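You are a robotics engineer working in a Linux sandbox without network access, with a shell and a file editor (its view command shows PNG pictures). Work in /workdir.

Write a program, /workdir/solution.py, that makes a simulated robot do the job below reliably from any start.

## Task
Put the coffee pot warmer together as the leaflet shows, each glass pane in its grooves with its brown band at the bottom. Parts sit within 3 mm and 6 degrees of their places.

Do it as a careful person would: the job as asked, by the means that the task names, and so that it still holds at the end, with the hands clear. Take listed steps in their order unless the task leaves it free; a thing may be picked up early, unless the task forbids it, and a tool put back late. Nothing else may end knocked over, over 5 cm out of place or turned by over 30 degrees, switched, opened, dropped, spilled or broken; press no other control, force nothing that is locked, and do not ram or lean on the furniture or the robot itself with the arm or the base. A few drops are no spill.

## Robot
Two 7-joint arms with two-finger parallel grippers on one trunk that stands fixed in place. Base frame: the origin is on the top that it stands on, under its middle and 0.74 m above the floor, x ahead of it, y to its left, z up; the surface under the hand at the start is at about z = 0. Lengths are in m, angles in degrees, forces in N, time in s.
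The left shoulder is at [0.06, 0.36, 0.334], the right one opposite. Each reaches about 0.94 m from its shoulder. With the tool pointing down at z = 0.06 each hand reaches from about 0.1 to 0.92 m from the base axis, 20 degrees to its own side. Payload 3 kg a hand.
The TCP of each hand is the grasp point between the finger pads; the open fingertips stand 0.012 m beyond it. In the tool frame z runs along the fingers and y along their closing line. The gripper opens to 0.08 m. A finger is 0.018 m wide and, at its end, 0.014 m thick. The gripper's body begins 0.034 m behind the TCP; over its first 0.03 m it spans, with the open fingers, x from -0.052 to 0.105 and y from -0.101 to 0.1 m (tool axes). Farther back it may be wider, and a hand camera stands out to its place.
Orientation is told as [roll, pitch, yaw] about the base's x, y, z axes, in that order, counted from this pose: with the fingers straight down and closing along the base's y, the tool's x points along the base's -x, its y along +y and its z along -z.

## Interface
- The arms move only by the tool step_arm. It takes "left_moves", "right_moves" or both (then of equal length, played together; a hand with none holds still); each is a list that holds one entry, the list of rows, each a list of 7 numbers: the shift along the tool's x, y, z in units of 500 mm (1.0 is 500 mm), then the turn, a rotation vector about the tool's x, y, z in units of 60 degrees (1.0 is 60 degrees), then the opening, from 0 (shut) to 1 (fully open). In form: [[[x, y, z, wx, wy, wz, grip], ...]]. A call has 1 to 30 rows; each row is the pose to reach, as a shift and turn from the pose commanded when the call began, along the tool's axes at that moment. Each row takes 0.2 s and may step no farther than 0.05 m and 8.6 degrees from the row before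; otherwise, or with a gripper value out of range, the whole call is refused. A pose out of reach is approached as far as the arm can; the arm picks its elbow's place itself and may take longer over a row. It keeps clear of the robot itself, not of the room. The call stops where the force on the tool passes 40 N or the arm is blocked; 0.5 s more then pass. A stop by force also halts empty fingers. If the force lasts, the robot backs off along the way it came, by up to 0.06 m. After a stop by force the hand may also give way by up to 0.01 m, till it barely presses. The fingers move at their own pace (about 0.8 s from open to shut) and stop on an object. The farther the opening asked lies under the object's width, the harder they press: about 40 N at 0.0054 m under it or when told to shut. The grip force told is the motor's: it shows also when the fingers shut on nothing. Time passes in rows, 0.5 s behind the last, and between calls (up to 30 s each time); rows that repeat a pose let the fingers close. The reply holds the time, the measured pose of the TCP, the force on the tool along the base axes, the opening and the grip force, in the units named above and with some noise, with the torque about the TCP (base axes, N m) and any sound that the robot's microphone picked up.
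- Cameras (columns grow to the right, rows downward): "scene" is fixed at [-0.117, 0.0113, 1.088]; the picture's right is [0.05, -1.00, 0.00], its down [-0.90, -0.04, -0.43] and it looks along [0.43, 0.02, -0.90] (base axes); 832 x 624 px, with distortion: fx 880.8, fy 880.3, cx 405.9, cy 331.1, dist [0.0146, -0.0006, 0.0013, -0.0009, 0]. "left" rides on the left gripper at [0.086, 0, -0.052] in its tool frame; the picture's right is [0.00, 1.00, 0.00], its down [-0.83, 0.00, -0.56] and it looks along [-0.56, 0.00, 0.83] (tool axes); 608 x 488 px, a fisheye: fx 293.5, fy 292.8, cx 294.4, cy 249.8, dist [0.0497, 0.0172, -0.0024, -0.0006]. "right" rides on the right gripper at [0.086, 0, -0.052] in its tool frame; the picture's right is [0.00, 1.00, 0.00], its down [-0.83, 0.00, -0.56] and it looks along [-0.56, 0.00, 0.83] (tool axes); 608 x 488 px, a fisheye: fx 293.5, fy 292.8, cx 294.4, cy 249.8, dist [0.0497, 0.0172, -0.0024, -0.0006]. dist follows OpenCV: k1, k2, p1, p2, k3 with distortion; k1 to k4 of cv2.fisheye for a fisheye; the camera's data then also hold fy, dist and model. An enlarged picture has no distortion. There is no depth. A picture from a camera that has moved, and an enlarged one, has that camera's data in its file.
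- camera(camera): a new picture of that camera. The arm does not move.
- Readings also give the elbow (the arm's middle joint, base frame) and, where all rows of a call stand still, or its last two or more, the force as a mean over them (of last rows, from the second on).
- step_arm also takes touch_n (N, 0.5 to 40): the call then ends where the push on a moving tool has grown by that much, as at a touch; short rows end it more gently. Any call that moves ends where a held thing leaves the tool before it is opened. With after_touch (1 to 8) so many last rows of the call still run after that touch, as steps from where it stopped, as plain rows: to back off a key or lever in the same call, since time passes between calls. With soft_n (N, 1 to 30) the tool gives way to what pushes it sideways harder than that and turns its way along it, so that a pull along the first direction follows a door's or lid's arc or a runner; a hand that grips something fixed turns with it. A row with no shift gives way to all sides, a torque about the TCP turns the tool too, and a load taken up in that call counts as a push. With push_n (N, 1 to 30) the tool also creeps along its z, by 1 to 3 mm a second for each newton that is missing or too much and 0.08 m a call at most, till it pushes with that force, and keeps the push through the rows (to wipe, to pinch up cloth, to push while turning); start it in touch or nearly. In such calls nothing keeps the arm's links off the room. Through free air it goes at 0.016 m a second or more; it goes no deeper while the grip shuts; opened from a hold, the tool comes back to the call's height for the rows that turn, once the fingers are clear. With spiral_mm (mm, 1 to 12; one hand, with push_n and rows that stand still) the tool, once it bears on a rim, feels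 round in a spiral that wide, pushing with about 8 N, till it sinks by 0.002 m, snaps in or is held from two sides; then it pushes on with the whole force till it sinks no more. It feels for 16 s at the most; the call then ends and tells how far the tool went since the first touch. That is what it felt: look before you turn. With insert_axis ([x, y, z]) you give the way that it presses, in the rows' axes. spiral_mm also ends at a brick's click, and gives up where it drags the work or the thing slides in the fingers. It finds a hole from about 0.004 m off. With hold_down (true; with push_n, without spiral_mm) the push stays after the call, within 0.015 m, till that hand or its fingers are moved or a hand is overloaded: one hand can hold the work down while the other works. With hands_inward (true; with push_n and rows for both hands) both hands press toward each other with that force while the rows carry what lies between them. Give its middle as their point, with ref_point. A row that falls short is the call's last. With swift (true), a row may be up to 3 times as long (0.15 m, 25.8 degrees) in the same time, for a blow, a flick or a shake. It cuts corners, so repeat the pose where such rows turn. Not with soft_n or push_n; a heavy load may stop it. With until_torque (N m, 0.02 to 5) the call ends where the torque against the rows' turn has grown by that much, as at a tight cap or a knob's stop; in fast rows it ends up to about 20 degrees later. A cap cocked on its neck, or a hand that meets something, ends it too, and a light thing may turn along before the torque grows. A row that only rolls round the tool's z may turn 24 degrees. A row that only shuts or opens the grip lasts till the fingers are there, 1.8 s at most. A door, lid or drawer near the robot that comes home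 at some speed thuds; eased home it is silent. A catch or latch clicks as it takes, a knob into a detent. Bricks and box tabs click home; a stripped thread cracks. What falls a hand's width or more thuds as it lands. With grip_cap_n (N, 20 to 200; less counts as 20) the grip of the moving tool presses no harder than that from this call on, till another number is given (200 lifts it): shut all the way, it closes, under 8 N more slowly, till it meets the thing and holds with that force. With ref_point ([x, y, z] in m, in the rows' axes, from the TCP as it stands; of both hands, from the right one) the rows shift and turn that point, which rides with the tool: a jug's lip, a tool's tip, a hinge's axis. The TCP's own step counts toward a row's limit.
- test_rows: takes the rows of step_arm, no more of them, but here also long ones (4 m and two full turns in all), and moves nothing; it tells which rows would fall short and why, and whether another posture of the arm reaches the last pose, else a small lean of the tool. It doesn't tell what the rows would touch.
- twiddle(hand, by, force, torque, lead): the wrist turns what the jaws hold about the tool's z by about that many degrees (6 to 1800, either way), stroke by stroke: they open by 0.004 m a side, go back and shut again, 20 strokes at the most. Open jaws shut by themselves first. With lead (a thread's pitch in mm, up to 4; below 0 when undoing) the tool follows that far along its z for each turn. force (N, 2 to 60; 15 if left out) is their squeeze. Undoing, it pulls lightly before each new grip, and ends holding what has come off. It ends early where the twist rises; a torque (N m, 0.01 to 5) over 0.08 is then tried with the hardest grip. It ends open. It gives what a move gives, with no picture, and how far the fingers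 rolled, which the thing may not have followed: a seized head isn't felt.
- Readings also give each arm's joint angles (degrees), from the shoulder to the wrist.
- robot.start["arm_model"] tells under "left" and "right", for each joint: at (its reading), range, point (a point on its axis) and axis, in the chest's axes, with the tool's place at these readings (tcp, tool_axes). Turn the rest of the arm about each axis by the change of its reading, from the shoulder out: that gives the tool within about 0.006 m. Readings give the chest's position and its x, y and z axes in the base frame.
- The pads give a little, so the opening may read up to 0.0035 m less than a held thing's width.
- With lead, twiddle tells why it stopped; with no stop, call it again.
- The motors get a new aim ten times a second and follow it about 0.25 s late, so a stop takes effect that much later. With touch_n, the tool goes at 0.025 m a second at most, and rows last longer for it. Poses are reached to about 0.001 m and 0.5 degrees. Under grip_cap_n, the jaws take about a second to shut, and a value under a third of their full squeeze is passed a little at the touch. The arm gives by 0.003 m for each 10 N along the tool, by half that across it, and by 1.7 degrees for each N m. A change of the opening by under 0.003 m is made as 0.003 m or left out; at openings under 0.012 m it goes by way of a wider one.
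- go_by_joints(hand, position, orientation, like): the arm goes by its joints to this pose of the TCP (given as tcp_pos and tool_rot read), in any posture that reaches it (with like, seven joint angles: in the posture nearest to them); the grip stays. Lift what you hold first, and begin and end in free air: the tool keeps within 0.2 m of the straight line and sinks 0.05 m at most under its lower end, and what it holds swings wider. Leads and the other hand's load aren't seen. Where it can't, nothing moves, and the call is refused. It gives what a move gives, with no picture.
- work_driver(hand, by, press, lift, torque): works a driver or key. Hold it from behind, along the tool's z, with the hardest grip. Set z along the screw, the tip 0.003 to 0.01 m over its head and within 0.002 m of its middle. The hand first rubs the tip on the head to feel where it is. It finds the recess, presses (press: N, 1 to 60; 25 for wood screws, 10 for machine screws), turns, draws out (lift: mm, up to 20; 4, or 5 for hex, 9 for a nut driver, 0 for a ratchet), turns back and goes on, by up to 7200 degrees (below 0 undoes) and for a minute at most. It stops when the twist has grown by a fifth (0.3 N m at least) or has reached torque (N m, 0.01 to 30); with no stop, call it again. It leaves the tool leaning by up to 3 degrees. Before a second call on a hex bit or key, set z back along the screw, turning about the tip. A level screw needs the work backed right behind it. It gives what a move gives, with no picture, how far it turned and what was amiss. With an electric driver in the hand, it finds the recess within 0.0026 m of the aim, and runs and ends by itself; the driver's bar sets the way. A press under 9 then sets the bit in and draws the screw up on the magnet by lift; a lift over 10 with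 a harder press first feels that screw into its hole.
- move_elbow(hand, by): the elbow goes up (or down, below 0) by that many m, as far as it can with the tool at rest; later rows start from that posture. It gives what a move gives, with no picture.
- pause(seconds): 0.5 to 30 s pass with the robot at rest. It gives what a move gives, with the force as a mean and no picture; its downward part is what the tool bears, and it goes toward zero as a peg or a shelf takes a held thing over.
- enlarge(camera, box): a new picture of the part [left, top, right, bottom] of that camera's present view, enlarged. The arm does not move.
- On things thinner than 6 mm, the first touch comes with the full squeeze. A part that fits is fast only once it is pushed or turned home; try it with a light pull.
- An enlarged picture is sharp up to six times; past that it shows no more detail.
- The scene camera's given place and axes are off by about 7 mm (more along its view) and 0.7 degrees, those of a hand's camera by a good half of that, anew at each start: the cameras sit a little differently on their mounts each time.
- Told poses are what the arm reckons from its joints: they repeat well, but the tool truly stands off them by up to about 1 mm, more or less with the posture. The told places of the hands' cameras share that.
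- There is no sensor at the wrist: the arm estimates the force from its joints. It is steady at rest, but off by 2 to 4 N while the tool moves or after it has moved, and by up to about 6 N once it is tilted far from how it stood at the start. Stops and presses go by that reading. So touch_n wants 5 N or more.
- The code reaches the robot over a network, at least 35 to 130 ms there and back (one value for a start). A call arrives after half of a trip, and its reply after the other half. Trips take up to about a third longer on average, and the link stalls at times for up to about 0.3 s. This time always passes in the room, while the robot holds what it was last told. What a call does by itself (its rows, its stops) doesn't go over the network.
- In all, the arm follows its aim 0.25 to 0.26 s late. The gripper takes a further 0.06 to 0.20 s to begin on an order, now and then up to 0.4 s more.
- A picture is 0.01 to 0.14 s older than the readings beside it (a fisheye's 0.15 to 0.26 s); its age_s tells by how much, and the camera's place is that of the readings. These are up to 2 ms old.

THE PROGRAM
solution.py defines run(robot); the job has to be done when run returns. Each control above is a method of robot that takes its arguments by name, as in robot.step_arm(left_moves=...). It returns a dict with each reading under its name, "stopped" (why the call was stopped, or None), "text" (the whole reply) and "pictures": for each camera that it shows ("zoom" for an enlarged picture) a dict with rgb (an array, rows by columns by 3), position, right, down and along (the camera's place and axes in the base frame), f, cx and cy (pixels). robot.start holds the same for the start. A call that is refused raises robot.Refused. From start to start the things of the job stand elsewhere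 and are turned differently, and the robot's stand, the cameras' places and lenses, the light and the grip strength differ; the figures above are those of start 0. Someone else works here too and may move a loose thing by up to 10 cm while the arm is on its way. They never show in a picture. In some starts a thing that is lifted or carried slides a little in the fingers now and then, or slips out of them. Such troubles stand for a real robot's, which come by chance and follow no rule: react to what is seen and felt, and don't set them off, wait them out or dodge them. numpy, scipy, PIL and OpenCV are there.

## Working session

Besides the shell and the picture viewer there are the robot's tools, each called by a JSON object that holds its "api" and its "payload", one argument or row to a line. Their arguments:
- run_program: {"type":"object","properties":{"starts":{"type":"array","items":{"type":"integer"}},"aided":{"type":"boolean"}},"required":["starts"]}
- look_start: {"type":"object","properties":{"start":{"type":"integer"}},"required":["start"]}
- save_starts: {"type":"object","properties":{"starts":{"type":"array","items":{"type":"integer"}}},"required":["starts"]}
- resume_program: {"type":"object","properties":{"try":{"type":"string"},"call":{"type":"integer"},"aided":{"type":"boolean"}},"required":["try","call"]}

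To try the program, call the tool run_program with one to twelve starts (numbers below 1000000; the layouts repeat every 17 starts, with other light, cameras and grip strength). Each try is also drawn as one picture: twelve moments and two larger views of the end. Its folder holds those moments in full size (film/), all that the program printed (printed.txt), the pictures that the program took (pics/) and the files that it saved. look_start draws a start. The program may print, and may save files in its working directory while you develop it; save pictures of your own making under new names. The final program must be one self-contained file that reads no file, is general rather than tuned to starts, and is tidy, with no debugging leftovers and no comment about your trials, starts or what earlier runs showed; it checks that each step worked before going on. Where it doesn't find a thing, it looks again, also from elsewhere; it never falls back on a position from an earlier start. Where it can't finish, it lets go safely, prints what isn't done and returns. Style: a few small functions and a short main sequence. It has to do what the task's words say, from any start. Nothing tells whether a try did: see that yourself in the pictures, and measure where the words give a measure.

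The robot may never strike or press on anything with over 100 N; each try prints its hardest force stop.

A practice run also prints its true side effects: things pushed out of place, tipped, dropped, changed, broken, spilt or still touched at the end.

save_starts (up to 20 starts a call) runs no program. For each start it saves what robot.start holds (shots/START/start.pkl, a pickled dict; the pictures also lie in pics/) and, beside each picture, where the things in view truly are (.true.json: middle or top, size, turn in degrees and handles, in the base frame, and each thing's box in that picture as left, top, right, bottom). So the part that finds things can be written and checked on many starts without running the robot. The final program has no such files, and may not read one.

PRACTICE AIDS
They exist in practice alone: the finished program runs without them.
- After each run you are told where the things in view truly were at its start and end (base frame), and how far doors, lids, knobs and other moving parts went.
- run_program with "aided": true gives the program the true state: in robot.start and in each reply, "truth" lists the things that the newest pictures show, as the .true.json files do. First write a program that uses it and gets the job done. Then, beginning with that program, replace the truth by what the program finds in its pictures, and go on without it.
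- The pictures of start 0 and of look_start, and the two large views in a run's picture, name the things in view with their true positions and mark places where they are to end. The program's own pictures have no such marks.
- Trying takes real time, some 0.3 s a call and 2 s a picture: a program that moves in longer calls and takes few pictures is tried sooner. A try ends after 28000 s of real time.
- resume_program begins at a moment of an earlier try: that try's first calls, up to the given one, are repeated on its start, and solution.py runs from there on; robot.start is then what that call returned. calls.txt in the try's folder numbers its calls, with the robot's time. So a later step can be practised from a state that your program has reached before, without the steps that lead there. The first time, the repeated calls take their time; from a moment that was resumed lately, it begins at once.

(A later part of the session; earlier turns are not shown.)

View /workdir/tmp/last.png

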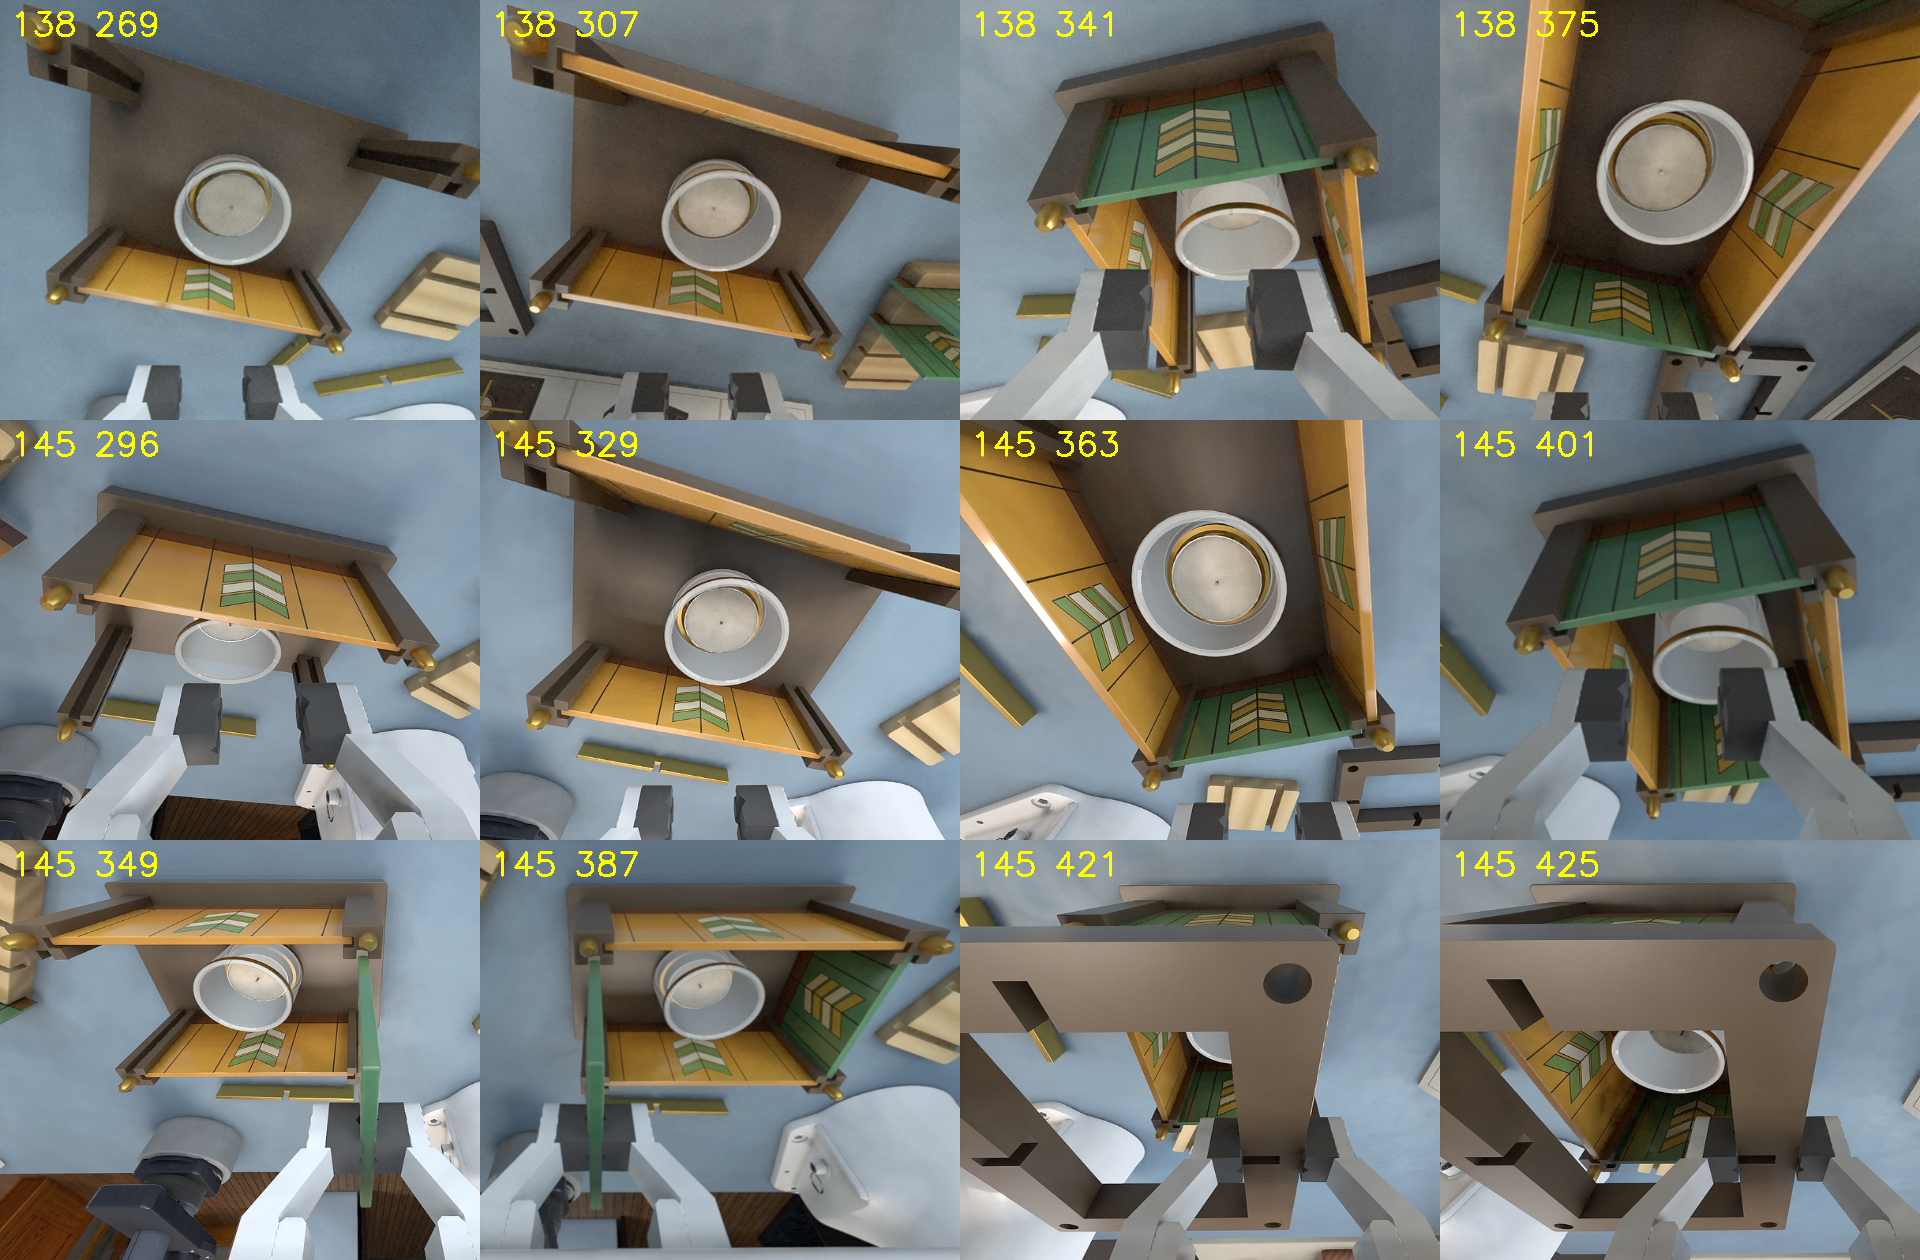

